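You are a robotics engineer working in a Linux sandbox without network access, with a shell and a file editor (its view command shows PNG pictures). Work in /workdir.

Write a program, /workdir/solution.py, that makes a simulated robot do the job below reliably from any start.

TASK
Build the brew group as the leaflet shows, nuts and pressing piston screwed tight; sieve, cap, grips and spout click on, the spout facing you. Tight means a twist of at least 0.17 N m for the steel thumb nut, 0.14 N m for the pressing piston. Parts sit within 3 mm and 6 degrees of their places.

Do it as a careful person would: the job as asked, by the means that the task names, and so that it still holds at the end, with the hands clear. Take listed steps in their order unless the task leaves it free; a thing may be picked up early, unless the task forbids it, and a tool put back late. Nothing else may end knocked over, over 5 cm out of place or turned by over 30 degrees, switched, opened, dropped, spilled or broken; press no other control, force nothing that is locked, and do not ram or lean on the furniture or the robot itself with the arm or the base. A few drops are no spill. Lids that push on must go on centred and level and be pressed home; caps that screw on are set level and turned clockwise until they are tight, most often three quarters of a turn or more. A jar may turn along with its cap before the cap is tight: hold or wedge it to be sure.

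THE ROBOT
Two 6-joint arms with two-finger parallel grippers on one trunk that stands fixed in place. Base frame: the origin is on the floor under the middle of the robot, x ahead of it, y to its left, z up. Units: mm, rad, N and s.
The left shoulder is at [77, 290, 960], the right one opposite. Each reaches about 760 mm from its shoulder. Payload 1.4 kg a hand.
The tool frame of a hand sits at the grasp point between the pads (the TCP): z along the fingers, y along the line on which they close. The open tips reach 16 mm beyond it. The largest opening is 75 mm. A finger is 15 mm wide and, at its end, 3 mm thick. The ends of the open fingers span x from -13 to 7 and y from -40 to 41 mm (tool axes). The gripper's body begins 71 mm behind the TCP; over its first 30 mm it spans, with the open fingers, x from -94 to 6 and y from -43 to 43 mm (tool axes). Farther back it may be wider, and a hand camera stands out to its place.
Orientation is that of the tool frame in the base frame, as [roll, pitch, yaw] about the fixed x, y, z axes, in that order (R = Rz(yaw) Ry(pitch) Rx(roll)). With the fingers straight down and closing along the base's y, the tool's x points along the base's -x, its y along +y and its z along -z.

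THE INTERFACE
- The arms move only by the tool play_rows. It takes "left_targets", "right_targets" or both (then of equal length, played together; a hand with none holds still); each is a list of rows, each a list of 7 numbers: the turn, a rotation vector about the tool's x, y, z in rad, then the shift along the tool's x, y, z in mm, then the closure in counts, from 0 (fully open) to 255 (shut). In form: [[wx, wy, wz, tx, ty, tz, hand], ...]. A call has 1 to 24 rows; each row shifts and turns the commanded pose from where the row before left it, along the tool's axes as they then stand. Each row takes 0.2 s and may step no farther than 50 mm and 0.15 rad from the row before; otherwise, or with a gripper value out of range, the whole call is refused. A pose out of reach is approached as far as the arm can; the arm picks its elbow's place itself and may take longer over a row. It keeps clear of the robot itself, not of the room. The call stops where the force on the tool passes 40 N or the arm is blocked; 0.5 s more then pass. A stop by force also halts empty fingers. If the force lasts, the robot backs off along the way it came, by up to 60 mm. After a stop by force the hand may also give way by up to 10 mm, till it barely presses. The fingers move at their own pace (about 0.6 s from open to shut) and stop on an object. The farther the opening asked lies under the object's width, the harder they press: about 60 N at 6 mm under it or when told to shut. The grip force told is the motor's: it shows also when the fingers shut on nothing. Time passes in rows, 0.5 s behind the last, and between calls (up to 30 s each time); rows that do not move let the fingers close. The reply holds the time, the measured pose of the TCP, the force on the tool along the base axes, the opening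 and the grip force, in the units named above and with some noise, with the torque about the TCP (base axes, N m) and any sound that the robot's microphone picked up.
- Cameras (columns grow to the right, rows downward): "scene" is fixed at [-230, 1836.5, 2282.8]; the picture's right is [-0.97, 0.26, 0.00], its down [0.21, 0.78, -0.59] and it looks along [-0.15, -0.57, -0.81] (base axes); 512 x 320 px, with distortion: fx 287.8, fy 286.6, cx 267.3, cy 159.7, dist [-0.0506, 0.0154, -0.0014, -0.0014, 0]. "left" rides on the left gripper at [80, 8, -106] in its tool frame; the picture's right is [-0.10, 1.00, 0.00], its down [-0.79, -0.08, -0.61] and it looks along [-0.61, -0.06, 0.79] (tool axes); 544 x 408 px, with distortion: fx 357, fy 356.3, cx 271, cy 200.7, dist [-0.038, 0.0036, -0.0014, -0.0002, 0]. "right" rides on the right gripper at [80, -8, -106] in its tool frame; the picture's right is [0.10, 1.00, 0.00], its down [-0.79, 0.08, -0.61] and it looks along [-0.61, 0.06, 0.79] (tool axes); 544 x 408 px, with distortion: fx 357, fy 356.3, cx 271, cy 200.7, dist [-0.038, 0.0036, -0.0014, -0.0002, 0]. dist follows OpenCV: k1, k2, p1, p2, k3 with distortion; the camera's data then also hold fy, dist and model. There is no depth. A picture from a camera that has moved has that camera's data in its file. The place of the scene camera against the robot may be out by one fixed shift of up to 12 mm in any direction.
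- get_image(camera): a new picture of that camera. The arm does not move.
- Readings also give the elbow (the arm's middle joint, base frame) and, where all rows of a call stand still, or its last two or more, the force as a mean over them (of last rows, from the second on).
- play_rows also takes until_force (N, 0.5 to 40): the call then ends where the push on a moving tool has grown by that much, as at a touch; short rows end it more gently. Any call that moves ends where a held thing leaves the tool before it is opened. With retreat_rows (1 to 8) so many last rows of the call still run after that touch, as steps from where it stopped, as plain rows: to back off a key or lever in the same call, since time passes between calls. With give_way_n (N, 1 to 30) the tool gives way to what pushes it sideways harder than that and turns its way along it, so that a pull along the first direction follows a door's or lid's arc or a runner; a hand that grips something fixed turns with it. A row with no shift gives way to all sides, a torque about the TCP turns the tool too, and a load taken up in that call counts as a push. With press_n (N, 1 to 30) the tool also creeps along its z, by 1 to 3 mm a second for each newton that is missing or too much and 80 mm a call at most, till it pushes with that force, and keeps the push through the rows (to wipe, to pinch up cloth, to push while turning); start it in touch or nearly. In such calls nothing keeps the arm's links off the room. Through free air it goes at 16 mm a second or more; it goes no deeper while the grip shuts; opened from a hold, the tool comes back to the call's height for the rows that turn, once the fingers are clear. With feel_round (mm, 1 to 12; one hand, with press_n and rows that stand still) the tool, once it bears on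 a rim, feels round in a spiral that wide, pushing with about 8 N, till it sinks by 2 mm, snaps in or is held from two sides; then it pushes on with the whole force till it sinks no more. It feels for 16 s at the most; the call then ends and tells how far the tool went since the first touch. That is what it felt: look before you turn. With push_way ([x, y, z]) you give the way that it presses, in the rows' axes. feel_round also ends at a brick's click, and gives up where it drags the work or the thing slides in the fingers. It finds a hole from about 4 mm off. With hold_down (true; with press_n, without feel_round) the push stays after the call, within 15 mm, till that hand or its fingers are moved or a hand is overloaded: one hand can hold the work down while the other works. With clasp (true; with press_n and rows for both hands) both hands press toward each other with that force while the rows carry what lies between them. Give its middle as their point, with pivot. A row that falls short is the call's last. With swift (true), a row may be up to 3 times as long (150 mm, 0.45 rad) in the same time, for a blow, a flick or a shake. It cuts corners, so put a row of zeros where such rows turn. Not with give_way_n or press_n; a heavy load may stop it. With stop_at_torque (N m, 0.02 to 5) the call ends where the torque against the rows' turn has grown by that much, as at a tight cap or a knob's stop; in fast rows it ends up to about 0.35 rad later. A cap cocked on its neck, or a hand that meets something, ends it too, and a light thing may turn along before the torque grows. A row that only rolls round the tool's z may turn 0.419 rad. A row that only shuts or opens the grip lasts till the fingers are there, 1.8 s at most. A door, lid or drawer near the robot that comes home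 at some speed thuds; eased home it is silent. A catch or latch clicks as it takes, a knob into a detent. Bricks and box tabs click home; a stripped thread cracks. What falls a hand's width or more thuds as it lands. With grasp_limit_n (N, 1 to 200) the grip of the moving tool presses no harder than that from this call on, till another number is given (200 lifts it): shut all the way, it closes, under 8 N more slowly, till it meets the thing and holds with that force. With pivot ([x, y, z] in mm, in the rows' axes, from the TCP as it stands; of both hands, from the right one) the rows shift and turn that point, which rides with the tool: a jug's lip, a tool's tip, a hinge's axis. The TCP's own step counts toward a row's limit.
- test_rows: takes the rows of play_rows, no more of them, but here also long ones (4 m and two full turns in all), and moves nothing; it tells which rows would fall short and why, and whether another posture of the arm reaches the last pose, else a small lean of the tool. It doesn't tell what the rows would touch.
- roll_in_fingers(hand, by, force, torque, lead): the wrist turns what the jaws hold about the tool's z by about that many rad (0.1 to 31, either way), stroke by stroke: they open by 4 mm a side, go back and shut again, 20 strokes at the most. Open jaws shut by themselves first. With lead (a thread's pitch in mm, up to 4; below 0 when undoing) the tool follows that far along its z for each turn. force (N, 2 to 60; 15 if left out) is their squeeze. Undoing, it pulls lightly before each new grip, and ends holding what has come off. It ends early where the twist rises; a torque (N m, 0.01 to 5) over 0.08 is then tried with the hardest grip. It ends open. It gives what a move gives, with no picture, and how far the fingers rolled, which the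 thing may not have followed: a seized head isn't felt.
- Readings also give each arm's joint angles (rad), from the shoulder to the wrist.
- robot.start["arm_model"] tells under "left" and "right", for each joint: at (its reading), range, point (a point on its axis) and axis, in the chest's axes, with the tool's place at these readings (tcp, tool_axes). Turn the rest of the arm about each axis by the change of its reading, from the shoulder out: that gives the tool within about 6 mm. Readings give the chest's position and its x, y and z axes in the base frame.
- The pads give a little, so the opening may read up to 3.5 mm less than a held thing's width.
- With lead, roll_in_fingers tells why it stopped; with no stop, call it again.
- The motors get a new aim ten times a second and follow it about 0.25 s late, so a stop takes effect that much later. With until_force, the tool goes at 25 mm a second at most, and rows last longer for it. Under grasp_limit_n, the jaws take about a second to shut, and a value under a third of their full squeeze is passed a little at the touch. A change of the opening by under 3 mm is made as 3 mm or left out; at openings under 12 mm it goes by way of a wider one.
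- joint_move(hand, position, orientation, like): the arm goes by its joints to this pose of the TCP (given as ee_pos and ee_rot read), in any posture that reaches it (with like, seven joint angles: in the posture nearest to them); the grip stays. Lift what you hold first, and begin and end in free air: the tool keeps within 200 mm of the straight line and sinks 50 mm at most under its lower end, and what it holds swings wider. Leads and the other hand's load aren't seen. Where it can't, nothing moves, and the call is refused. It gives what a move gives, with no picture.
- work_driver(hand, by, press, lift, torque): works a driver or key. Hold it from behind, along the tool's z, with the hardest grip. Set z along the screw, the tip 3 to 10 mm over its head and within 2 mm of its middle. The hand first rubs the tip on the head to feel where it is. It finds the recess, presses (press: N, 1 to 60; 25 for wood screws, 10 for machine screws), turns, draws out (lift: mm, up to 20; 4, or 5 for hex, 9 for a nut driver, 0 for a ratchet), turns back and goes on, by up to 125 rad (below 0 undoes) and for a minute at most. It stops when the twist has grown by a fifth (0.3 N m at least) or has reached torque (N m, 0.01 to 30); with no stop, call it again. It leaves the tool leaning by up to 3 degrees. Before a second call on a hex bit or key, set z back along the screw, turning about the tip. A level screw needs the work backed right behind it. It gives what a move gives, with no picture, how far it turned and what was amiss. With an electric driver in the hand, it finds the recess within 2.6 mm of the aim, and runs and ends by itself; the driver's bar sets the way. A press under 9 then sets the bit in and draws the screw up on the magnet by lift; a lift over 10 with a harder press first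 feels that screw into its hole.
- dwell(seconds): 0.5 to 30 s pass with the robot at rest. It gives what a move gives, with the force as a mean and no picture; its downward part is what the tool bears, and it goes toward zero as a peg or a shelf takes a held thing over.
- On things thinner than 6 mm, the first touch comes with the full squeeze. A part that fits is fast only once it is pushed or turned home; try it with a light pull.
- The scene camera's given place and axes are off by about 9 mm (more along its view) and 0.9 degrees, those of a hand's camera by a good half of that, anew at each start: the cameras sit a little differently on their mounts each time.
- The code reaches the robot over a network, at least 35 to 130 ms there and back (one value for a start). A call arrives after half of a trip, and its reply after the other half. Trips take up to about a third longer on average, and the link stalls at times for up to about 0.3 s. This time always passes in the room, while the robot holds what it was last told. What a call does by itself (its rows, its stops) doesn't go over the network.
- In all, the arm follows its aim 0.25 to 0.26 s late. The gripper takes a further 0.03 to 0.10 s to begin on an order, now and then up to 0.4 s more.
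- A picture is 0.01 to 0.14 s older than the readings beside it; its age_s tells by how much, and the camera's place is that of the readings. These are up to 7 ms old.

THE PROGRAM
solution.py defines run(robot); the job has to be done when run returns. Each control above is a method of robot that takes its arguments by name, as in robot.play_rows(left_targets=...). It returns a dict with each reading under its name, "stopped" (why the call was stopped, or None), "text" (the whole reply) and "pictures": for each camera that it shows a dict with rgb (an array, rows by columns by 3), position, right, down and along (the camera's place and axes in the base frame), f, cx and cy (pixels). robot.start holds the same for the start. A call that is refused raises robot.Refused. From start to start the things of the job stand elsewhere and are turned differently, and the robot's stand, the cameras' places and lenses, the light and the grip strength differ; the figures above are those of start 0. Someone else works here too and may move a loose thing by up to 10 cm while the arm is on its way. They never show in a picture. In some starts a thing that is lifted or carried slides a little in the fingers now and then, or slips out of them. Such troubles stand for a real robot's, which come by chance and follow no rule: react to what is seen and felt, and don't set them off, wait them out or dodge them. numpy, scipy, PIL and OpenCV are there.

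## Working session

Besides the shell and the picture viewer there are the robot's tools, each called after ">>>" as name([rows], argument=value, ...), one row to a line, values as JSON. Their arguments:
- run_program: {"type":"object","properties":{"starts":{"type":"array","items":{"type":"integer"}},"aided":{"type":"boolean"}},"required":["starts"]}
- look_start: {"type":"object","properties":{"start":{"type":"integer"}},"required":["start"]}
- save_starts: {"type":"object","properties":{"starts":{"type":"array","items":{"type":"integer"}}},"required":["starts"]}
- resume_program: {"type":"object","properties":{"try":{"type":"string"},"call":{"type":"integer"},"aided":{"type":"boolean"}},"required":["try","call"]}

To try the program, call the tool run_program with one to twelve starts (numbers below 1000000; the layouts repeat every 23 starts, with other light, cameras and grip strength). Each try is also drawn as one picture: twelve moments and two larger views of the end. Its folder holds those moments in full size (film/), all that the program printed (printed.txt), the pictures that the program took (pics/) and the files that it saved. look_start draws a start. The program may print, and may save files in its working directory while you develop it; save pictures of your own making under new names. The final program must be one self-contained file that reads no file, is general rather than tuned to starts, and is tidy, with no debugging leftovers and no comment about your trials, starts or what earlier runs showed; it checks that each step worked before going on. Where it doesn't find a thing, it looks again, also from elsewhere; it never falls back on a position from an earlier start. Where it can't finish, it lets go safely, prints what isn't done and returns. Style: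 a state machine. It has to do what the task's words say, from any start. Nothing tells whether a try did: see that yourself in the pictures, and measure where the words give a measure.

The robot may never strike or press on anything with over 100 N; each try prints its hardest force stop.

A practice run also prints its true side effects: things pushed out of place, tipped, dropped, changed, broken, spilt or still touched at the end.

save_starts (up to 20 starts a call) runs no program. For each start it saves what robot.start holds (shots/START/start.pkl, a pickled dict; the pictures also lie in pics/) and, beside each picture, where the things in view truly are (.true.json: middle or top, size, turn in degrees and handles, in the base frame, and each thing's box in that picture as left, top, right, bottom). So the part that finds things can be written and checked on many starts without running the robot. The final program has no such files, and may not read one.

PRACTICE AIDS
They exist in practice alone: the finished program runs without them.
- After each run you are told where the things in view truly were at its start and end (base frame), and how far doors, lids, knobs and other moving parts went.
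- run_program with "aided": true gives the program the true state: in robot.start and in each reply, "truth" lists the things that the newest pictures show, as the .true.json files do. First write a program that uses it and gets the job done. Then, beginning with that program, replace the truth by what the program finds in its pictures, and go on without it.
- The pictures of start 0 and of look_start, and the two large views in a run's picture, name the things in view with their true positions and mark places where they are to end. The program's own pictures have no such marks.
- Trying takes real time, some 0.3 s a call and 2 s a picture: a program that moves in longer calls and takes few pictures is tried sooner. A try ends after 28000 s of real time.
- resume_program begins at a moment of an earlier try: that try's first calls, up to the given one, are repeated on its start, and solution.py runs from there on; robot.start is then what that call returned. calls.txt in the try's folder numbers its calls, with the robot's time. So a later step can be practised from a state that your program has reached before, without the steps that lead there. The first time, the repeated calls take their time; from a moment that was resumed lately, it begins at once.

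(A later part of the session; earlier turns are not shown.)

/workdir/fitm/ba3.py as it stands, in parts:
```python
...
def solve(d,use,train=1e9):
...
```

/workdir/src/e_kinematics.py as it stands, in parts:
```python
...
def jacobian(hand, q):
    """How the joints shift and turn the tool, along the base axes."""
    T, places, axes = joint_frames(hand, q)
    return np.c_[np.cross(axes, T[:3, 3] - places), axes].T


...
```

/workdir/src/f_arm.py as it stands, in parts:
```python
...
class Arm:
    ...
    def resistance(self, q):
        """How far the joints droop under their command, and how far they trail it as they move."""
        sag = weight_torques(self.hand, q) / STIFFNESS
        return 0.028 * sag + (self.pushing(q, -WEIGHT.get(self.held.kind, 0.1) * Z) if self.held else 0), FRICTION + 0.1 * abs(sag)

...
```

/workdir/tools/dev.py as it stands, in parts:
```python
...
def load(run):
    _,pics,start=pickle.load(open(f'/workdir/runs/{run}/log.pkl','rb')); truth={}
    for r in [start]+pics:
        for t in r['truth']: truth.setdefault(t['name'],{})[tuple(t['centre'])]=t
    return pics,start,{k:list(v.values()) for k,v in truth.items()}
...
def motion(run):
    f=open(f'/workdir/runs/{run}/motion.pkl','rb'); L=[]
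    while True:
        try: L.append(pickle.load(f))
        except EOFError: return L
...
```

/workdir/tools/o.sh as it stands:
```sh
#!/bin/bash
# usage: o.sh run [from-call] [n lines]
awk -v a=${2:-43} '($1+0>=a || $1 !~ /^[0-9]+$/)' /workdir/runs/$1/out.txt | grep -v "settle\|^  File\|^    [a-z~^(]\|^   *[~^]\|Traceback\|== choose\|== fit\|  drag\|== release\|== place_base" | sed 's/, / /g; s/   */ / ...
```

```bash
cd /workdir; tools/o.sh 025_start12 70 260 | grep -v "found base\|== done" | sed 's/cpu [0-9]* wall/w/; s/ pics.*//' | cut -c1-170
```

```text
 73 found ejector piston 0.69 [349.0 44.0 762.0] yaw -2 lean 0 off [0.4 0.3 0.5] true yaw -129.0 tilt 0
 77 take ejector piston right 0.66 [-0.41 0.27 -0.41]
 83 shut 28.5 29.5 2.2 [-1.8 1.0 1.1 0.2 0.3 -0.2]
 88 == clear_way side frame w 492
 92 found grip 0.65 [393.0 -174.0 747.0] yaw 76 lean 90 off [2.3 0.0 0.0] true yaw 81.0 tilt 90
 96 take grip left 0.8 [-1.9 0.7 -0.8]
 102 shut 29.3 30 1.6 [1.1 -2.0 0.9 0.3 0.1 0.1]
 108 == clear_way side frame w 568
 163 == fetch side frame w 786
 163 plan seat 1.4 left pick40 put40 w6+20 [0. 0. 0.]
 166 take side frame left 0.6 [-0.47 0.56 -0.34]
 170 shut 5.1 5.8 0.95 [0.21 1.0 0.02 0.25 0.12 -0.24]
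 171 == present side frame w 809
 176 scores [0.74 0.66] hand [-0.0 -1.0 1.4 -0.1 0.1 -0.0] shift [[0.7 -0.15 0.13] [-0.58 0.35 0.29]] mine [60.0 1.1 101.6] true [60.1 0.9 102.0] tilt 1 z [789.0 895.0]
 176 == insert side frame w 834
 182 over 0.88 [0.0 -0.0] [1.7 1.2 7.3 -0.0 0.0 -0.1]
 183 peck [0.4 1.2 0.6 -0.2 0.6 -0.1]
 187 over 0.61 [-0.17 0.33] [2.7 1.4 6.4 0.3 -0.1 0.3]
 188 peck [1.3 1.6 1.3 0.2 0.4 0.4]
 194 over 0.7 [-0.05 0.12] [1.0 0.8 5.0 -0.0 0.2 0.4]
 195 peck [0.48 0.91 0.38 -0.17 0.58 0.29]
 196 stir [0.8 -0.4 -7.8 -0.8 0.8 0.2]
 197 slid [0.29 0.43 0.41 0.02 0.05 -0.03]
 199 == check side frame w 903
 201 misfit side frame 0.61 [0.25 0.29 -0.12 0.07 -0.12 -0.2] mine [56.3 0.2 67.7] true [56.1 0.1 69.0] tilt 0 z [756.0 862.0]
 201 == fetch side frame w 907
 201 plan seat 1.5 left pick30 put30 w6+20 [0. 0. 0.]
 205 take side frame left 0.72 [0.02 -0.26 -0.46]
 209 shut 5.1 5.8 0.96 [1.4 -0.6 0.4 -0.1 0.3 0.1]
 210 == present side frame w 932
 215 scores [0.56 0.59 0.56] hand [-0.5 -1.4 0.7 -0.2 0.3 0.0] shift [[0.39 -0.14 -0.2] [0.09 0.06 -0.3]] mine [-53.2 0.3 98.5] true [-53.0 0.8 99.0] tilt 1 z [786.0 892.
 215 == insert side frame w 959
 219 over 0.25 [0.0 0.0] [3.5 2.9 9.7 0.5 -0.2 -0.4]
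 220 peck [-1.3 1.4 -3.5 -0.3 1.3 -0.2]
 221 slid [-1.0 1.0 0.1 0.2 0.4 -0.2]
 223 == check side frame w 992
 225 misfit side frame 0.54 [0.2 0.6 1.0 0.7 -0.0 -0.2] mine [-56.0 0.0 68.8] true [-55.1 -0.1 69.0] tilt 0 z [756.0 862.0]
 225 == fetch head plate w 997
 229 found head plate 0.62 [595.0 -293.0 759.0] yaw 90 lean 1 off [4.5 -2.8 -3.7] true yaw -90.0 tilt 0
 229 plan seat 0.5 right pick1 put0 w58+18 [0. 0. 0.]
 232 take head plate right 0.72 [3.9 -0.3 1.9]
 237 shut 55.2 57.5 0.32 [0.28 0.19 0.02 -0.21 -0.25 -0.14]
 238 == present head plate w 1058
 244 anew head plate 0.6 [-0.3 0.5 1.7 -0.9 2.6 -1.0]
 244 scores [0.57 0.58 0.43 0.61] hand [0.2 -0.1 -7.1 -0.0 1.0 -0.2] shift [[0.58 0.12 0.35] [0.14 0.15 0.0]] mine [-0.1 -0.1 144.3] true [1.0 -0.1 145.0] tilt 1 z [877.0
 244 == insert head plate w 1104
 249 over 0.57 [0.0 -0.0] [-0.6 0.3 5.1 0.0 2.0 0.4]
 250 peck [0.4 -0.3 -0.7 -0.5 1.4 0.4]
 254 over 0.55 [-0.11 -0.4] [-0.6 -0.1 4.7 -0.1 1.9 0.5]
 255 peck [0.8 -0.4 -0.5 -0.5 1.3 0.3]
 259 over 0.55 [-0.27 0.27] [-1.1 0.8 6.9 0.3 2.2 0.4]
 260 peck [0.1 -0.3 -0.7 -0.6 1.5 0.4]
 261 stir [-1.6 -1.0 -1.1 -0.5 1.5 0.5]
 263 over 0.39 [-0.12 -0.1] [-1.0 0.2 4.7 0.3 1.7 0.0]
 264 peck [0.4 -0.5 -4.2 -0.5 0.8 -0.0]
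 265 slid [-0.6 0.1 4.5 0.2 0.3 0.1]
 266 push 4 1 [-0.1 0.3 4.8 0.1 0.2 0.1]
 267 push 9 2.5 [-0.83 -0.3 -0.67 -0.05 -0.38 0.4]
 269 == check head plate w 1240
 271 misfit head plate 0.62 [-0.35 0.04 -0.47 -0.15 0.0 0.41] mine [-0.3 0.1 127.3] true [0.0 0.0 129.0] tilt 0 z [862.0 876.0]
 271 == fetch thumb nut w 1245
 275 found thumb nut 0.47 [482.0 -201.0 755.0] yaw 1 lean 0 off [2.0 -1.2 0.4] true yaw -121.0 tilt 0
 275 plan seat 0.1 right pick0 put0 w25+20 [0. 0. 0.]
 278 take thumb nut right 0.58 [-0.38 0.65 -0.85]
 283 shut 23.5 24.6 1.6 [-0.8 1.5 -0.4 0.3 -0.2 -0.2]
 284 == present thumb nut w 1304
 289 scores [0.78 0.79 0.43 0.59 0.24] hand [0.1 -0.2 1.0 0.1 -0.1 0.0] shift [[-0.37 -0.4 -0.25] [-0.12 0.47 -0.38]] mine [-41.6 -1.4 151.9] true [-40.1 -0.9 152.0] tilt
 289 == insert thumb nut w 1326
 292 over 0.62 [0.0 0.0] [-0.1 -0.8 5.7 0.6 0.2 0.4]
 293 peck [0.8 -1.3 -0.4 1.0 -0.4 0.4]
 294 over 0.43 [0.22 0.24] [-0.7 -0.6 4.5 0.9 0.1 0.3]
 295 peck [0.2 -0.5 -0.2 1.3 -0.5 0.3]
 296 over 0.22 [-0.49 -0.23] [-1.2 -0.9 6.1 0.9 0.3 0.4]
 297 peck [0.2 -0.8 0.1 1.5 -0.5 0.4]
 298 stir [0.9 -1.4 -4.2 1.5 -1.0 0.3]
 299 run on 10 lag [-8.6 -23.0 16.1 -5.4 1.4 -24.8] off [-1.1 0.7 0.8 -0.2 -0.8 -1.0] 0.14
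 301 == check thumb nut w 1392
 303 misfit thumb nut 0.46 [0.0 0.7 6.7 1.1 -0.4 -0.1] mine [-40.0 0.6 141.4] true [-40.0 0.1 142.0] tilt 0 z [875.0 890.0]
 303 == screw thumb nut w 1397
 303 sweep 9.3 right 10 0.0
 308 stroke lag [-4.9 -25.5 9.9 0.1 3.5 -30.7] off [0.6 0.8 2.1 -0.4 0.3 -1.1] 22.7 0.2
 309 misfit thumb nut 0.26 [0.3 0.5 6.4 0.2 -1.6 -0.1] mine [-39.9 0.5 141.0] true [-40.0 0.1 142.0] tilt 0 z [874.0 889.0]
 309 off [1.4 -0.1 -0.6] true yaw 53.0 tilt 0
 311 tighten -24.1 [-1.9 0.5 2.0 0.7 -0.5 -23.3] 0.13 23.7
 312 tighten -20.0 [-1.2 0.5 -1.6 -2.7 -3.6 -27.4] 0.17 23.7
 313 tighten -23.9 [-2.3 0.2 -1.1 -1.2 -2.8 -23.5] 0.13 23.7
 314 tighten -23.1 [-1.7 -0.9 1.1 -3.6 -3.7 -24.2] 0.14 23.7
 315 tighten -24.0 [-2.5 -0.1 -0.2 -2.1 -3.1 -23.4] 0.13 23.7
 316 tighten -24.8 [-2.9 0.1 -0.6 -1.7 -2.7 -22.5] 0.12 23.7
 317 tighten -22.1 [-2.6 -0.5 0.2 -3.4 -2.9 -25.3] 0.15 23.7
 318 tighten -18.0 [-3.0 -0.1 -0.1 -2.0 -3.0 -29.4] 0.19 23.8
 319 stroke lag [-9.3 -24.6 10.5 -8.7 0.5 -18.9] off [3.6 0.9 1.3 -0.2 0.7 -0.7] 22.7 0.08
 320 misfit thumb nut 0.28 [0.0 0.5 6.1 0.5 -1.4 -0.1] mine [-40.1 0.4 140.7] true [-40.0 0.1 141.0] tilt 0 z [874.0 889.0]
 320 off [1.5 0.2 0.1] true yaw -82.0 tilt 0
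 321 stroke lag [-9.6 -25.5 12.3 -10.6 0.3 -19.8] off [3.8 0.9 1.2 -0.1 0.8 -0.8] 22.7 0.09
 322 misfit thumb nut 0.25 [-0.2 0.5 6.2 1.4 -0.4 -0.0] mine [-40.2 0.3 140.8] true [-40.0 0.1 141.0] tilt 0 z [873.0 888.0]
 322 off [1.4 0.4 0.2] true yaw 144.0 tilt 0
 323 stroke lag [-9.1 -23.9 11.8 -8.8 1.5 -28.9] off [3.2 0.6 0.8 -0.2 0.6 -1.3] 22.7 0.18
 324 misfit thumb nut 0.24 [-0.3 0.1 6.7 2.5 0.2 -0.0] mine [-40.2 -0.2 141.4] true [-40.0 0.1 140.0] tilt 0 z [873.0 888.0]
 324 off [1.0 0.4 1.7] true yaw 9.0 tilt 0
 326 tighten -24.9 [-2.3 0.1 3.6 -0.5 0.7 -22.4] 0.12 23.8
 327 tighten -21.0 [-2.5 0.3 -1.8 -1.0 -3.5 -26.3] 0.16 23.8
 328 tighten -24.1 [-1.6 -0.3 0.4 -3.4 -3.4 -23.3] 0.13 23.8
 329 tighten -19.0 [-1.6 0.2 -0.6 -2.8 -3.7 -28.4] 0.18 23.8
 330 tighten -22.9 [-2.1 0.7 -1.7 -1.2 -3.1 -24.4] 0.14 23.8
 331 tighten -23.1 [-2.3 -0.3 0.3 -3.5 -3.4 -24.3] 0.14 23.8
 332 tighten -19.0 [-2.9 -0.1 -0.1 -2.0 -3.1 -28.4] 0.18 23.8
 333 tighten -22.0 [-2.7 -0.5 -0.6 -1.4 -2.9 -25.4] 0.15 23.8
 334 stroke lag [-9.0 -21.7 7.3 -3.4 1.5 -30.8] off [3.1 0.7 1.1 -0.4 0.5 -1.4] 22.7 0.2
 335 misfit thumb nut 0.22 [-0.7 0.0 6.9 4.4 1.8 0.0] mine [-40.5 -0.6 141.5] true [-40.0 0.1 140.0] tilt 0 z [872.0 887.0]
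 335 off [0.6 0.7 1.9] true yaw -126.0 tilt 0
 337 tighten -23.0 [-2.1 -0.2 3.5 -0.4 -2.5 -24.4] 0.14 23.7
 338 tighten -23.9 [-1.8 0.2 -0.5 -1.7 -3.1 -23.5] 0.13 23.7
 339 tighten -19.1 [-3.6 0.4 -1.7 -2.0 -1.8 -28.3] 0.18 23.7
 340 tighten -18.1 [-1.8 0.1 -1.2 -1.1 -3.3 -29.3] 0.19 23.7
 341 tighten -19.0 [-2.3 -0.1 -0.2 -2.1 -3.0 -28.4] 0.18 23.7
 342 tighten -17.0 [-2.8 0.0 -0.3 -1.3 -3.1 -30.4] 0.2 23.7
 343 tighten -19.9 [-2.6 0.0 0.1 -1.9 -2.7 -27.5] 0.17 23.7
 344 tighten -17.0 [-2.4 -0.2 -0.2 -2.1 -4.9 -30.4] 0.2 23.7
 345 stroke lag [-7.4 -22.1 9.1 -2.3 3.4 -28.8] off [1.8 0.9 0.9 -0.4 0.3 -1.2] 22.7 0.18
 346 misfit thumb nut 0.2 [-1.4 0.3 6.8 5.8 4.6 0.1] mine [-40.8 -0.5 141.4] true [-40.0 0.1 139.0] tilt 0 z [872.0 887.0]
 346 off [0.7 1.1 2.8] true yaw 99.0 tilt 0
 348 tighten -24.1 [-2.8 -0.3 3.5 -1.2 -1.2 -23.3] 0.13 23.7
 349 tighten -20.1 [-2.5 0.4 -1.5 -1.7 -1.6 -27.3] 0.17 23.8
 350 tighten -19.0 [-2.3 -0.1 -0.1 -2.1 -3.0 -28.4] 0.18 23.8
 351 tighten -24.0 [-2.0 0.1 -0.2 -1.3 -3.2 -23.4] 0.13 23.8
 352 tighten -20.8 [-3.1 -0.2 -0.5 -2.4 -4.4 -26.6] 0.16 23.8
 353 tighten -19.1 [-3.1 0.2 -0.6 -1.7 -3.1 -28.3] 0.18 23.8
 354 tighten -21.0 [-2.6 -0.2 0.1 -2.7 -2.8 -26.4] 0.16 23.8
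 355 tighten -19.0 [-3.1 -0.0 -0.4 -2.4 -2.8 -28.4] 0.18 23.8
 356 stroke lag [-9.1 -26.0 11.2 -5.3 3.5 -26.8] off [2.7 1.0 1.9 -0.2 0.5 -1.2] 22.7 0.16
 357 anew thumb nut 0.27 [-0.4 1.9 -2.9 5.5 -4.3 -5.8]
 357 misfit thumb nut 0.27 [0.3 0.7 3.3 0.2 -1.7 0.2] mine [-39.9 0.7 138.0] true [-40.0 0.1 139.0] tilt 0 z [871.0 886.0]
 357 off [1.9 0.4 -0.7] true yaw -37.0 tilt 0
 359 tighten -28.0 [-3.0 -0.5 3.3 -2.5 -1.4 -19.4] 0.09 23.7
 360 tighten -23.9 [-3.1 0.4 -1.8 -1.1 -1.1 -23.4] 0.13 23.7
 361 tighten -21.0 [-3.0 -0.1 -0.1 -2.0 -3.3 -26.4] 0.16 23.8
 362 tighten -21.0 [-2.6 -0.1 -0.0 -2.0 -3.1 -26.4] 0.16 23.8
 363 tighten -21.1 [-3.3 -0.2 0.2 -2.7 -1.3 -26.3] 0.16 23.8
 364 tighten -21.0 [-3.0 0.5 -1.3 -1.5 -2.8 -26.4] 0.16 23.8
 365 tighten -19.0 [-2.6 0.2 0.1 -2.1 -2.9 -28.4] 0.18 23.8
 366 tighten -19.0 [-2.8 -0.1 -0.2 -2.2 -2.9 -28.4] 0.18 23.8
 369 misfit thumb nut 0.43 [0.0 0.0 5.0 1.7 -0.8 0.1] mine [-40.1 -0.2 139.7] true [-40.0 0.1 139.0] tilt 0 z [871.0 886.0]
 369 == screw thumb nut w 1664
 369 sweep 9.4 right 10 0.0
 372 stroke lag [-4.8 -23.3 7.8 3.0 10.4 -28.7] off [-0.5 0.5 2.1 -0.3 -0.1 -1.0] 22.7 0.18
 373 misfit thumb nut 0.25 [0.0 0.6 3.5 1.4 -1.0 0.1] mine [-40.1 0.4 138.1] true [-40.0 0.1 138.0] tilt 0 z [871.0 886.0]
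 373 off [1.0 0.6 0.5] true yaw -172.0 tilt 0
 375 tighten -24.9 [-2.6 0.6 4.5 -0.9 -0.6 -22.4] 0.12 23.7
 376 tighten -23.0 [-1.5 0.1 -0.0 -2.1 -3.7 -24.3] 0.14 23.7
 377 tighten -20.1 [-2.6 0.7 -2.3 -1.4 -1.6 -27.3] 0.17 23.7
 378 tighten -20.0 [-2.8 0.2 -0.8 -2.0 -3.6 -27.3] 0.17 23.7
 379 tighten -23.9 [-2.6 -0.2 0.1 -2.8 -3.0 -23.4] 0.13 23.7
 380 tighten -21.0 [-2.9 -0.1 -0.1 -2.0 -3.4 -26.3] 0.16 23.7
 381 tighten -23.0 [-1.8 -0.0 -0.4 -2.4 -3.7 -24.3] 0.14 23.7
 382 tighten -22.0 [-3.1 -0.3 -0.2 -3.0 -2.9 -25.4] 0.15 23.7
 383 stroke lag [-6.9 -26.0 11.4 -2.9 7.4 -28.5] off [1.0 0.6 2.1 -0.2 0.2 -1.1] 22.9 0.18
 384 misfit thumb nut 0.27 [0.3 0.7 2.8 0.7 -1.1 0.1] mine [-39.8 0.6 137.5] true [-40.0 0.1 138.0] tilt 0 z [870.0 886.0]
 384 off [1.4 0.5 -0.2] true yaw 54.0 tilt 0
 386 tighten -26.9 [-2.1 -0.7 5.2 -0.4 -0.3 -20.4] 0.1 23.7
 387 tighten -24.0 [-1.9 2.2 -3.9 -2.1 -3.9 -23.3] 0.13 23.7
 388 tighten -26.0 [-2.5 -0.0 0.3 -2.7 -1.6 -21.3] 0.11 23.7
 389 tighten -25.0 [-2.7 -0.3 -0.1 -1.8 -3.5 -22.3] 0.12 23.7
 390 tighten -22.0 [-2.5 -0.1 -0.2 -2.2 -3.7 -25.3] 0.15 23.7
 391 tighten -23.0 [-2.6 0.3 -1.9 -1.1 -3.3 -24.4] 0.14 23.7
 392 tighten -21.0 [-2.8 0.0 0.0 -2.0 -3.3 -26.4] 0.16 23.8
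 393 tighten -22.9 [-3.0 -0.1 -0.5 -2.5 -2.9 -24.5] 0.14 23.8
 394 stroke lag [-8.4 -20.2 1.3 5.2 12.6 -19.5] off [1.0 0.5 2.5 -0.2 -0.1 -0.7] 22.9 0.09
 395 misfit thumb nut 0.27 [0.1 0.9 2.3 1.5 -0.5 0.1] mine [-40.0 0.7 136.9] true [-40.0 0.1 138.0] tilt 0 z [870.0 885.0]
 395 off [1.2 0.7 -0.7] true yaw -82.0 tilt 0
 396 stroke lag [-8.4 -18.2 -0.4 6.8 8.5 -28.6] off [1.6 0.5 2.0 -0.4 0.0 -1.2] 22.7 0.18
 397 misfit thumb nut 0.29 [0.1 0.7 2.0 0.8 -0.2 0.1] mine [-40.0 0.6 136.6] true [-40.0 0.1 137.0] tilt 0 z [870.0 885.0]
 397 off [1.2 0.7 -0.0] true yaw 144.0 tilt 0
 399 tighten -25.1 [-2.9 0.2 3.6 0.6 -0.5 -22.3] 0.12 23.8
 400 tighten -25.9 [-2.7 0.4 -1.7 -2.0 -3.6 -21.4] 0.11 23.8
 401 tighten -21.0 [-2.9 -0.0 0.2 -1.7 -3.2 -26.4] 0.16 23.8
 402 tighten -21.0 [-3.4 -0.1 -0.4 -2.4 -1.7 -26.3] 0.16 23.8
 403 tighten -21.1 [-2.7 -0.3 0.3 -1.5 -3.3 -26.3] 0.16 23.8
 404 tighten -24.1 [-2.7 0.8 -1.6 -2.5 -3.3 -23.3] 0.13 23.8
 405 tighten -21.0 [-3.1 -0.5 0.5 -1.8 -2.9 -26.4] 0.16 23.8
 406 tighten -18.9 [-3.0 0.4 -1.2 -1.0 -3.1 -28.5] 0.18 23.8
 407 stroke lag [-9.6 -20.4 0.7 3.7 8.6 -24.6] off [2.3 0.4 2.5 -0.2 0.1 -1.1] 22.7 0.14
 408 misfit thumb nut 0.28 [0.1 0.6 1.6 0.8 -0.2 0.1] mine [-40.0 0.5 136.3] true [-40.0 0.1 137.0] tilt 0 z [869.0 884.0]
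 408 off [1.1 0.7 -0.4] true yaw 8.0 tilt 0
 410 tighten -25.0 [-3.3 0.2 3.8 -0.4 -0.8 -22.3] 0.12 23.7
 411 tighten -21.0 [-2.4 1.2 -2.0 -1.5 -3.6 -26.3] 0.16 23.7
 412 tighten -19.9 [-3.6 0.2 -0.6 -0.8 -1.6 -27.4] 0.17 23.7
 413 tighten -21.0 [-2.7 0.4 -1.6 -0.8 -3.6 -26.3] 0.16 23.7
 414 tighten -21.0 [-2.8 -0.1 -0.1 -2.1 -3.6 -26.3] 0.16 23.7
 415 tighten -21.1 [-3.3 -0.3 0.5 -3.3 -1.7 -26.2] 0.16 23.7
 416 tighten -20.9 [-2.6 -0.1 -1.4 -1.3 -2.9 -26.5] 0.16 23.7
 417 tighten -21.0 [-2.8 -0.1 -0.2 -2.2 -3.3 -26.4] 0.16 23.7
 418 stroke lag [-10.0 -18.6 -1.9 5.6 10.3 -21.4] off [2.3 0.4 2.5 -0.2 0.0 -0.9] 22.7 0.11
 419 misfit thumb nut 0.28 [0.01 0.75 0.91 0.91 -0.14 0.14] mine [-40.0 0.6 135.6] true [-40.0 0.1 136.0] tilt 0 z [869.0 884.0]
 419 off [1.2 0.7 -0.1] true yaw -127.0 tilt 0
 420 stroke lag [-11.0 -19.5 -0.1 5.3 10.7 -28.5] off [2.4 0.5 2.5 -0.2 -0.0 -1.4] 22.7 0.18
 421 misfit thumb nut 0.29 [0.12 0.85 0.32 0.98 -0.31 0.14] mine [-39.9 0.7 135.0] true [-40.0 0.1 136.0] tilt 0 z [868.0 883.0]
 421 off [1.3 0.7 -0.7] true yaw 99.0 tilt 0
 423 tighten -22.1 [-4.6 1.0 3.6 -0.7 0.7 -25.2] 0.15 23.7
 424 tighten -25.0 [-2.9 -0.2 -0.3 -2.3 -2.6 -22.4] 0.12 23.7
 425 tighten -22.1 [-2.8 0.4 -1.2 -1.4 -3.5 -25.3] 0.15 23.7
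 426 tighten -22.9 [-3.6 0.1 -0.4 -1.5 -1.3 -24.4] 0.14 23.7
 427 tighten -23.0 [-2.9 -0.1 -0.3 -2.3 -1.3 -24.4] 0.14 23.7
 428 tighten -24.0 [-2.5 0.4 -0.9 -2.2 -3.1 -23.4] 0.13 23.7
 429 tighten -21.0 [-2.8 -0.1 -0.2 -2.2 -3.1 -26.4] 0.16 23.7
 430 tighten -22.9 [-3.1 0.1 -0.5 -1.6 -2.8 -24.5] 0.14 23.7
 433 misfit thumb nut 0.44 [-0.2 0.2 1.4 1.1 -0.2 0.1] mine [-40.3 0.1 136.0] true [-40.0 0.1 136.0] tilt 0 z [868.0 883.0]
 433 == screw thumb nut w 1975
 433 sweep 9.4 right 10 0.0
 438 stroke lag [-9.4 -15.5 -1.7 9.3 12.7 -35.1] off [1.2 0.4 1.4 -0.5 -0.3 -1.7] 22.7 0.25
 439 misfit thumb nut 0.26 [-0.12 0.34 0.63 0.22 -0.2 0.15] mine [-40.1 0.3 135.3] true [-40.0 0.1 135.0] tilt 0 z [868.0 883.0]
 439 off [0.6 0.8 0.6] true yaw -35.0 tilt 0
 441 tighten -17.1 [-3.1 0.1 4.5 -1.5 0.3 -30.3] 0.2 23.8
 442 tighten -18.0 [-4.3 0.1 0.1 -2.0 -1.6 -29.4] 0.19 23.8
 443 tighten -17.1 [-3.5 -0.2 -0.1 -2.0 -2.9 -30.3] 0.2 23.8
 444 tighten -16.9 [-4.1 0.3 -0.3 -0.5 -1.3 -30.4] 0.2 23.8
 445 tighten -14.0 [-2.9 0.8 -2.0 -0.9 -3.6 -33.3] 0.23 23.8
 446 tighten -16.0 [-3.9 -0.5 1.4 -2.3 -1.5 -31.4] 0.21 23.8
 447 tighten -11.9 [-3.8 0.4 -1.8 -0.0 -3.1 -35.4] 0.25 23.8
 448 tighten -14.0 [-4.5 -0.1 0.2 -1.8 -1.3 -33.3] 0.23 23.8
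 449 stroke lag [-13.6 -21.0 -9.7 8.6 7.4 -26.2] off [4.8 -0.2 5.2 0.0 0.4 -1.4] 24.2 0.16
 450 misfit thumb nut 0.29 [-0.65 0.54 0.24 0.49 0.24 0.15] mine [-40.6 0.5 134.9] true [-40.0 0.1 135.0] tilt 0 z [868.0 883.0]
 450 off [1.2 0.8 0.2] true yaw -64.0 tilt 0
 452 tighten -40.0 [-4.1 0.7 1.5 -4.8 0.3 -7.4] -0.03 22.6
 454 stroke lag [-11.9 -26.6 -3.6 4.4 7.6 -12.2] off [4.0 0.3 5.9 0.2 0.5 -0.5] 22.9 0.02
 455 misfit thumb nut 0.31 [-0.71 0.5 0.14 0.54 -0.51 0.14] mine [-40.8 0.4 134.8] true [-40.0 0.1 135.0] tilt 0 z [868.0 883.0]
 455 off [1.2 0.8 0.2] true yaw -79.0 tilt 0
 456 ! right 1033.8 stopped in row 24 (right hand): the held thing left the tool; the commanded pose is now the measured one ['stopped in row 24 (right hand): the held th
 457 stroke lag [-0.5 -0.1 0.3 0.4 -2.2 0.1] off [20.9 -0.1 -1.3 0.2 3.9 -1.0] 0.0 -0.11
 460 misfit thumb nut 0.49 [-0.9 0.2 0.8 1.7 -0.1 0.1] mine [-40.9 0.0 135.4] true [-40.0 0.1 135.0] tilt 0 z [868.0 883.0]
 460 == screw thumb nut w 2100
 460 sweep 9.4 right 10 0.0
 463 stroke lag [-1.2 -24.8 -0.1 12.5 8.6 -25.8] off [-1.6 0.1 4.6 -0.4 0.0 -0.7] 22.7 0.15
 464 misfit thumb nut 0.28 [-0.5 0.8 -0.2 1.5 -0.4 0.1] mine [-40.5 0.7 134.5] true [-40.0 0.1 135.0] tilt 0 z [868.0 883.0]
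 464 off [0.9 0.7 -0.1] true yaw -81.0 tilt 0
 466 tighten -36.0 [-0.3 0.0 1.7 4.7 1.3 -11.1] 0.01 0.0
 467 ! right 1062.3 stopped in row 24 (right hand): the held thing left the tool; the commanded pose is now the measured one ['stopped in row 24 (right hand): the held th
 468 stroke lag [-0.4 0.2 0.5 0.4 -1.8 0.0] off [23.1 -2.1 0.1 0.9 4.6 -1.9] 0.0 -0.11
 471 misfit thumb nut 0.53 [-0.4 0.3 0.9 1.7 0.3 0.1] mine [-40.3 0.1 135.6] true [-40.0 0.1 135.0] tilt 0 z [868.0 883.0]
 471 == screw thumb nut w 2147
 471 sweep 9.4 right 10 0.0
 474 stroke lag [-1.9 -33.5 13.6 2.8 10.1 -26.2] off [-2.1 0.8 4.7 -0.1 0.1 -0.7] 22.7 0.16
 475 misfit thumb nut 0.28 [0.0 0.8 0.1 1.7 -0.8 0.1] mine [-40.1 0.6 134.8] true [-40.0 0.1 135.0] tilt 0 z [868.0 883.0]
 475 off [0.4 0.9 0.2] true yaw -82.0 tilt 0
 477 tighten -35.0 [0.2 1.1 0.0 7.0 -0.6 -12.1] 0.02 0.0
 479 stroke lag [-2.4 -28.2 7.1 4.7 7.7 -21.1] off [-1.0 0.5 4.1 -0.2 0.2 -0.5] 22.7 0.11
 480 misfit thumb nut 0.29 [0.1 1.2 -0.5 1.7 -1.2 0.1] mine [-40.1 1.0 134.1] true [-40.0 0.8 135.0] tilt 0 z [868.0 883.0]
 480 off [1.0 1.1 -0.5] true yaw -82.0 tilt 0
 481 ! right 1098.7 stopped in row 24 (right hand): the held thing left the tool; the commanded pose is now the measured one ['stopped in row 24 (right hand): the held th
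 482 stroke lag [-0.4 0.2 0.2 -0.9 -2.2 0.0] off [23.8 -3.0 0.1 1.2 5.0 -2.4] 0.0 -0.11
```

```bash
cd /workdir; cat > fitm/tq.py <<'E'
exec(open('/workdir/tools/dev.py').read())
st=pickle.load(open('/workdir/shots/0/start.pkl','rb')); A={h:Arm(h,st) for h in HANDS}
run=sys.argv[1]
for r in motion(run):
    n,h,q0,a0,aims,q1,held,stack=r[:8]
    if ('screw' in stack[-2:] or 'run_on' in stack[-2:]) and len(aims)>8:
        J=jacobian(h,q1); rate=np.linalg.solve(J,[0,0,0,0,0,-1.]); d,fr=A[h].resistance(q1)
        lag=aims[-1]+d-q1
        print(n,'F',np.round(r[8],1),'T',r[9],'vw %.2f fr %.2f'%((lag*STIFFNESS)@rate/1e3,(fr*STIFFNESS)@abs(rate)/1e3),'w',r[10], rate.round(2) if n%10==0 else '')
E
python3 fitm/tq.py 025_start12; python3 fitm/tq.py 025_start5; tail -5 runs/025_start12/printed.txt | cut -c1-300
```

```text
299 F [1.7 2.5 0.1] T [0.19, -0.24, 0.07] vw 1.05 fr 0.88 w 23.5 
308 F [2.2 1.7 0. ] T [0.12, -0.05, 0.04] vw 0.95 fr 0.83 w 22.7 
319 F [3.1 2.9 0.4] T [0.01, 0.04, 0.07] vw 0.87 fr 0.85 w 22.7 
321 F [3.1 2.7 0.6] T [0.05, 0.02, 0.03] vw 0.95 fr 0.85 w 22.7 
323 F [0.7 0.9 0.3] T [0.07, -0.07, 0.05] vw 0.99 fr 0.84 w 22.7 
334 F [2.2 1.3 0.3] T [0.09, -0.05, 0.02] vw 0.84 fr 0.84 w 22.7 
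345 F [ 1.5  1.9 -0.1] T [0.07, -0.07, 0.04] vw 0.86 fr 0.83 w 22.7 
356 F [ 2.1  0.7 -0.6] T [0.14, -0.02, 0.02] vw 0.97 fr 0.84 w 22.7 
372 F [ 3.7  3.5 -0.3] T [0.03, -0.04, 0.02] vw 0.81 fr 0.80 w 22.7 
383 F [3.1 1.7 1.4] T [0.08, -0.05, 0.04] vw 0.96 fr 0.82 w 22.9 
394 F [ 1.7  0.8 -0.2] T [0.09, -0.04, 0.05] vw 0.51 fr 0.79 w 22.9 
396 F [ 1.6  0.6 -0.7] T [0.11, -0.09, 0.04] vw 0.53 fr 0.81 w 22.7 
407 F [1.5 0.8 0.4] T [0.06, -0.04, 0.04] vw 0.56 fr 0.81 w 22.7 
418 F [ 1.8  0.7 -1.2] T [0.08, -0.06, 0.05] vw 0.43 fr 0.80 w 22.7 
420 F [1.6 1.5 0.1] T [0.08, -0.07, 0.04] vw 0.56 fr 0.80 w 22.7 [-0.01 -0.18  0.3  -0.14 -0.1  -0.98]
438 F [2.  0.9 0.3] T [0.1, -0.04, 0.12] vw 0.51 fr 0.79 w 22.7 
449 F [ 0.4  2.1 -2.4] T [0.03, -0.02, 0.16] vw 0.33 fr 0.81 w 24.2 
453 F [1.8 1.2 3.5] T [0.03, -0.03, 0.15] vw 1.32 fr 0.80 w 23.0 
456 F [-0.5 -0.7 -0.4] T [0.01, 0.0, 0.0] vw 0.62 fr 1.01 w 0.0 
463 F [ 2.   1.2 -3.6] T [0.04, -0.08, 0.13] vw 0.59 fr 0.81 w 22.7 
467 F [-0.9 -0.9  0.9] T [0.02, -0.01, -0.03] vw 1.21 fr 1.02 w 0.0 
474 F [ 2.4  1.8 -2.1] T [0.06, -0.03, 0.15] vw 1.08 fr 0.81 w 22.7 
478 F [3.6 2.2 3.6] T [0.0, -0.02, 0.13] vw 1.13 fr 0.82 w 22.7 
481 F [-0.4  0.1 -0.5] T [0.01, 0.03, -0.02] vw 1.68 fr 1.03 w 0.0 
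488 F [ 1.5  0.1 -3.1] T [0.12, -0.05, 0.11] vw 1.02 fr 0.83 w 24.2 
291 F [ 2.7 -1.3 -0.4] T [-0.06, 0.01, 0.04] vw 0.69 fr 0.55 w 27.5 
302 F [ 1.8 -0.8  1.3] T [-0.02, -0.02, 0.02] vw 0.43 fr 0.56 w 27.5 
313 F [ 1.3 -0.2  0. ] T [-0.05, 0.01, 0.04] vw 0.51 fr 0.57 w 27.0 
318 F [ 1.5 -1.4  4.9] T [-0.05, 0.07, 0.03] vw 0.69 fr 0.54 w 27.8 
321 F [ 2.6  0.  -0.9] T [-0.03, -0.02, 0.21] vw 0.70 fr 0.58 w 27.5 
325 F [ 2.4 -0.1  1.9] T [-0.08, 0.03, 0.24] vw 0.93 fr 0.56 w 27.8 
330 F [2.  1.2 1.9] T [-0.08, 0.02, 0.2] vw 0.97 fr 0.59 w 27.8 [-0.07 -0.15  0.21 -0.08 -0.01 -0.93]
342 F [ 0.9 -0.5  7.6] T [-0.02, -0.02, 0.02] vw 0.36 fr 0.61 w 0.0 
350 F [ 1.8 -1.  -0.5] T [0.01, -0.03, 0.15] vw 0.45 fr 0.55 w 27.8 [-0.06 -0.13  0.19 -0.06 -0.02 -0.94]
362 F [ 2.  -0.5 -0.3] T [-0.02, 0.0, 0.19] vw 0.48 fr 0.54 w 27.8 
375 F [0.4 0.  6.5] T [-0.06, 0.03, 0.05] vw 0.09 fr 0.61 w 0.0 
383 F [0.5 0.5 7.6] T [-0.05, 0.01, 0.04] vw 0.07 fr 0.59 w 0.0 
391 F [ 0.8 -0.9  6.6] T [0.02, 0.04, 0.05] vw 0.09 fr 0.61 w 0.0 
399 F [0.4 0.2 5.7] T [0.03, 0.02, -0.01] vw 0.03 fr 0.59 w 0.0 
```

```bash
cd /workdir; tools/o.sh 025_start12 483 260 | grep -v "found base\|== done\|tighten\|stroke\|misfit thumb\| off \[.*tilt 0$" | sed 's/cpu [0-9]* wall/w/; s/ pics.*//' | cut -c1-200
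```

```text
 485 == screw thumb nut w 2216
 485 sweep 9.4 right 10 0.0
 494 == fetch grip w 2253
 498 plan seat 1.0 right pick0 put0 w30+20 [0. 0. 0.]
 500 take grip right 0.75 [-0.07 -0.37 0.5]
 503 shut 29.4 30 1.2 [-0.2 0.97 0.63 0.05 0.03 0.0]
 504 == present grip w 2280
 510 scores [0.73 0.85 0.4 0.6 0.53 0.62] hand [-0.29 0.02 -0.86 0.03 -0.0 -0.3] shift [[-0.31 -0.21 0.21] [-0.09 0.22 0.15]] mine [-67.0 -2.8 145.3] true [-66.4 -3.4 145.0] tilt 0 z [878.0 893.0]
 510 == insert grip w 2313
 513 over 0.61 [0.0 0.0] [-0.6 0.3 6.6 1.2 0.2 0.1]
 514 peck [-0.17 -0.79 0.94 0.72 -0.18 0.11]
 515 over 0.17 [-0.08 -0.42] [-1.1 0.4 5.9 1.1 0.3 0.1]
 516 peck [0.19 -0.93 0.94 0.68 -0.19 0.08]
 519 over 0.14 [-0.39 -0.81] [-1.1 -0.1 5.5 1.3 0.4 0.2]
 520 peck [-0.29 -0.56 0.69 0.92 0.07 0.11]
 521 stir [-0.5 -1.5 0.1 0.7 0.1 0.2]
 522 over 0.36 [-0.18 -0.01] [-1.4 1.2 7.8 1.9 0.7 0.2]
 523 peck [-0.0 0.3 1.0 1.3 0.1 0.1]
 524 over 0.51 [0.06 0.78] [-0.3 1.0 5.1 1.7 0.3 0.1]
 525 peck [-0.2 0.3 1.2 1.2 0.0 0.1]
 529 over 0.53 [0.15 0.81] [0.1 1.0 3.5 1.5 0.1 0.1]
 530 peck [-0.1 -0.0 1.1 1.2 0.0 0.1]
 531 stir [0.8 -1.3 0.8 1.0 -0.3 0.2]
 532 push 13.2 0 [1.2 -1.5 7.0 0.7 -0.5 0.1]
 533 push 22 0 [1.2 -1.2 7.0 0.6 -0.6 0.1]
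 534 push 28.6 2 [0.8 -1.1 7.1 0.5 -1.0 0.2]
 535 == present grip w 2442
 539 scores [0.6 0.72 0.61 0.53 0.55 0.56] hand [0.4 -0.0 0.7 0.1 1.3 -0.0] shift [[-0.37 0.75 0.11] [0.26 -0.1 0.65]] mine [-66.8 -3.1 146.5] true [-66.4 -3.4 146.0] tilt 1 z [878.0 894.0]
 539 == insert grip w 2457
 540 over 0.47 [0.0 0.0] [-0.6 0.3 5.8 0.5 0.7 0.2]
 541 peck [-0.7 -0.3 1.8 -0.1 0.3 0.2]
 542 over 0.5 [0.08 0.02] [-0.7 0.0 2.5 0.1 0.3 0.2]
 543 peck [-1.2 -0.2 2.2 -0.2 0.2 0.2]
 545 over 0.32 [0.48 0.06] [-0.2 0.3 3.9 0.1 -0.1 0.3]
 546 peck [0.2 0.0 2.1 -0.3 -0.3 0.2]
 547 stir [-0.3 0.2 2.0 -0.4 -0.5 0.2]
 548 over 0.17 [0.94 -0.02] [0.3 0.7 5.0 -0.3 -0.5 0.2]
 549 peck [-1.3 1.6 2.3 -0.6 -0.7 0.2]
 554 over 0.35 [0.37 0.45] [-1.0 1.7 8.0 -1.1 -1.3 0.2]
 555 peck [-0.7 1.1 2.2 -1.8 -1.9 0.2]
 558 over 0.49 [-1.6 -0.0] [-2.8 1.1 11.7 -1.6 -1.1 0.2]
 559 peck [-5.0 2.8 2.7 -2.0 -1.4 0.0]
 560 stir [-10.3 7.5 2.0 -1.3 -0.5 0.0]
 561 == present grip w 2563
 565 scores [0.74 0.76 0.43 0.6 0.52 0.65] hand [-0.09 -0.03 -0.19 -0.0 -0.53 0.01] shift [[-0.49 -0.35 0.12] [0.35 0.07 -0.65]] mine [-67.6 -0.7 145.2] true [-67.3 -1.3 145.0] tilt 2 z [877.0 893.0]
 565 == insert grip w 2577
 565 over 0.41 [0.0 0.0] [-0.5 0.0 3.7 -0.3 -0.7 -0.0]
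 566 peck [-0.4 -0.0 -4.7 -1.3 -1.5 -0.1]
 567 push 13.2 0 [0.8 -0.2 0.4 -1.7 -1.9 -0.1]
 568 ! right 1282.8 None ['heard: snap']
 568 push 22 0 [0.3 0.6 -0.8 -1.9 -2.2 -0.2]
 569 push 28.6 2 [-1.2 -1.8 -1.3 -2.1 -2.7 0.2]
 571 == check grip w 2615
 573 anew grip 0.7 [-1.5 -0.6 -4.2 -0.3 -1.9 0.1]
 573 misfit grip 0.71 [-0.7 -0.3 1.1 -0.3 1.1 0.5] mine [-67.6 -1.0 135.3] true [-67.3 -1.3 135.0] tilt 0 z [868.0 883.0]
 573 == fetch grip w 2619
 577 plan seat 2.3 left pick20 put20 w30+20 [0. 0. 0.]
 580 take grip left 0.86 [-0.46 -0.42 0.94]
 585 shut 29.4 30 1.4 [0.5 -1.9 0.5 0.1 -1.7 -1.0]
 586 == present grip w 2654
 592 scores [0.58 0.41 0.8 0.64 0.13 0.52 0.54] hand [-1.6 -0.1 1.1 0.1 -0.9 0.4] shift [[-0.33 -0.02 0.44] [0.32 -0.07 -0.18]] mine [71.6 -0.7 151.1] true [71.1 -1.0 151.0] tilt 0 z [884.0 899.0]
 592 == insert grip w 2685
 595 over 0.59 [0.0 0.0] [-1.3 -1.5 10.1 -1.7 -2.1 0.4]
 596 peck [-1.1 -1.3 4.4 -1.3 -2.6 0.4]
```

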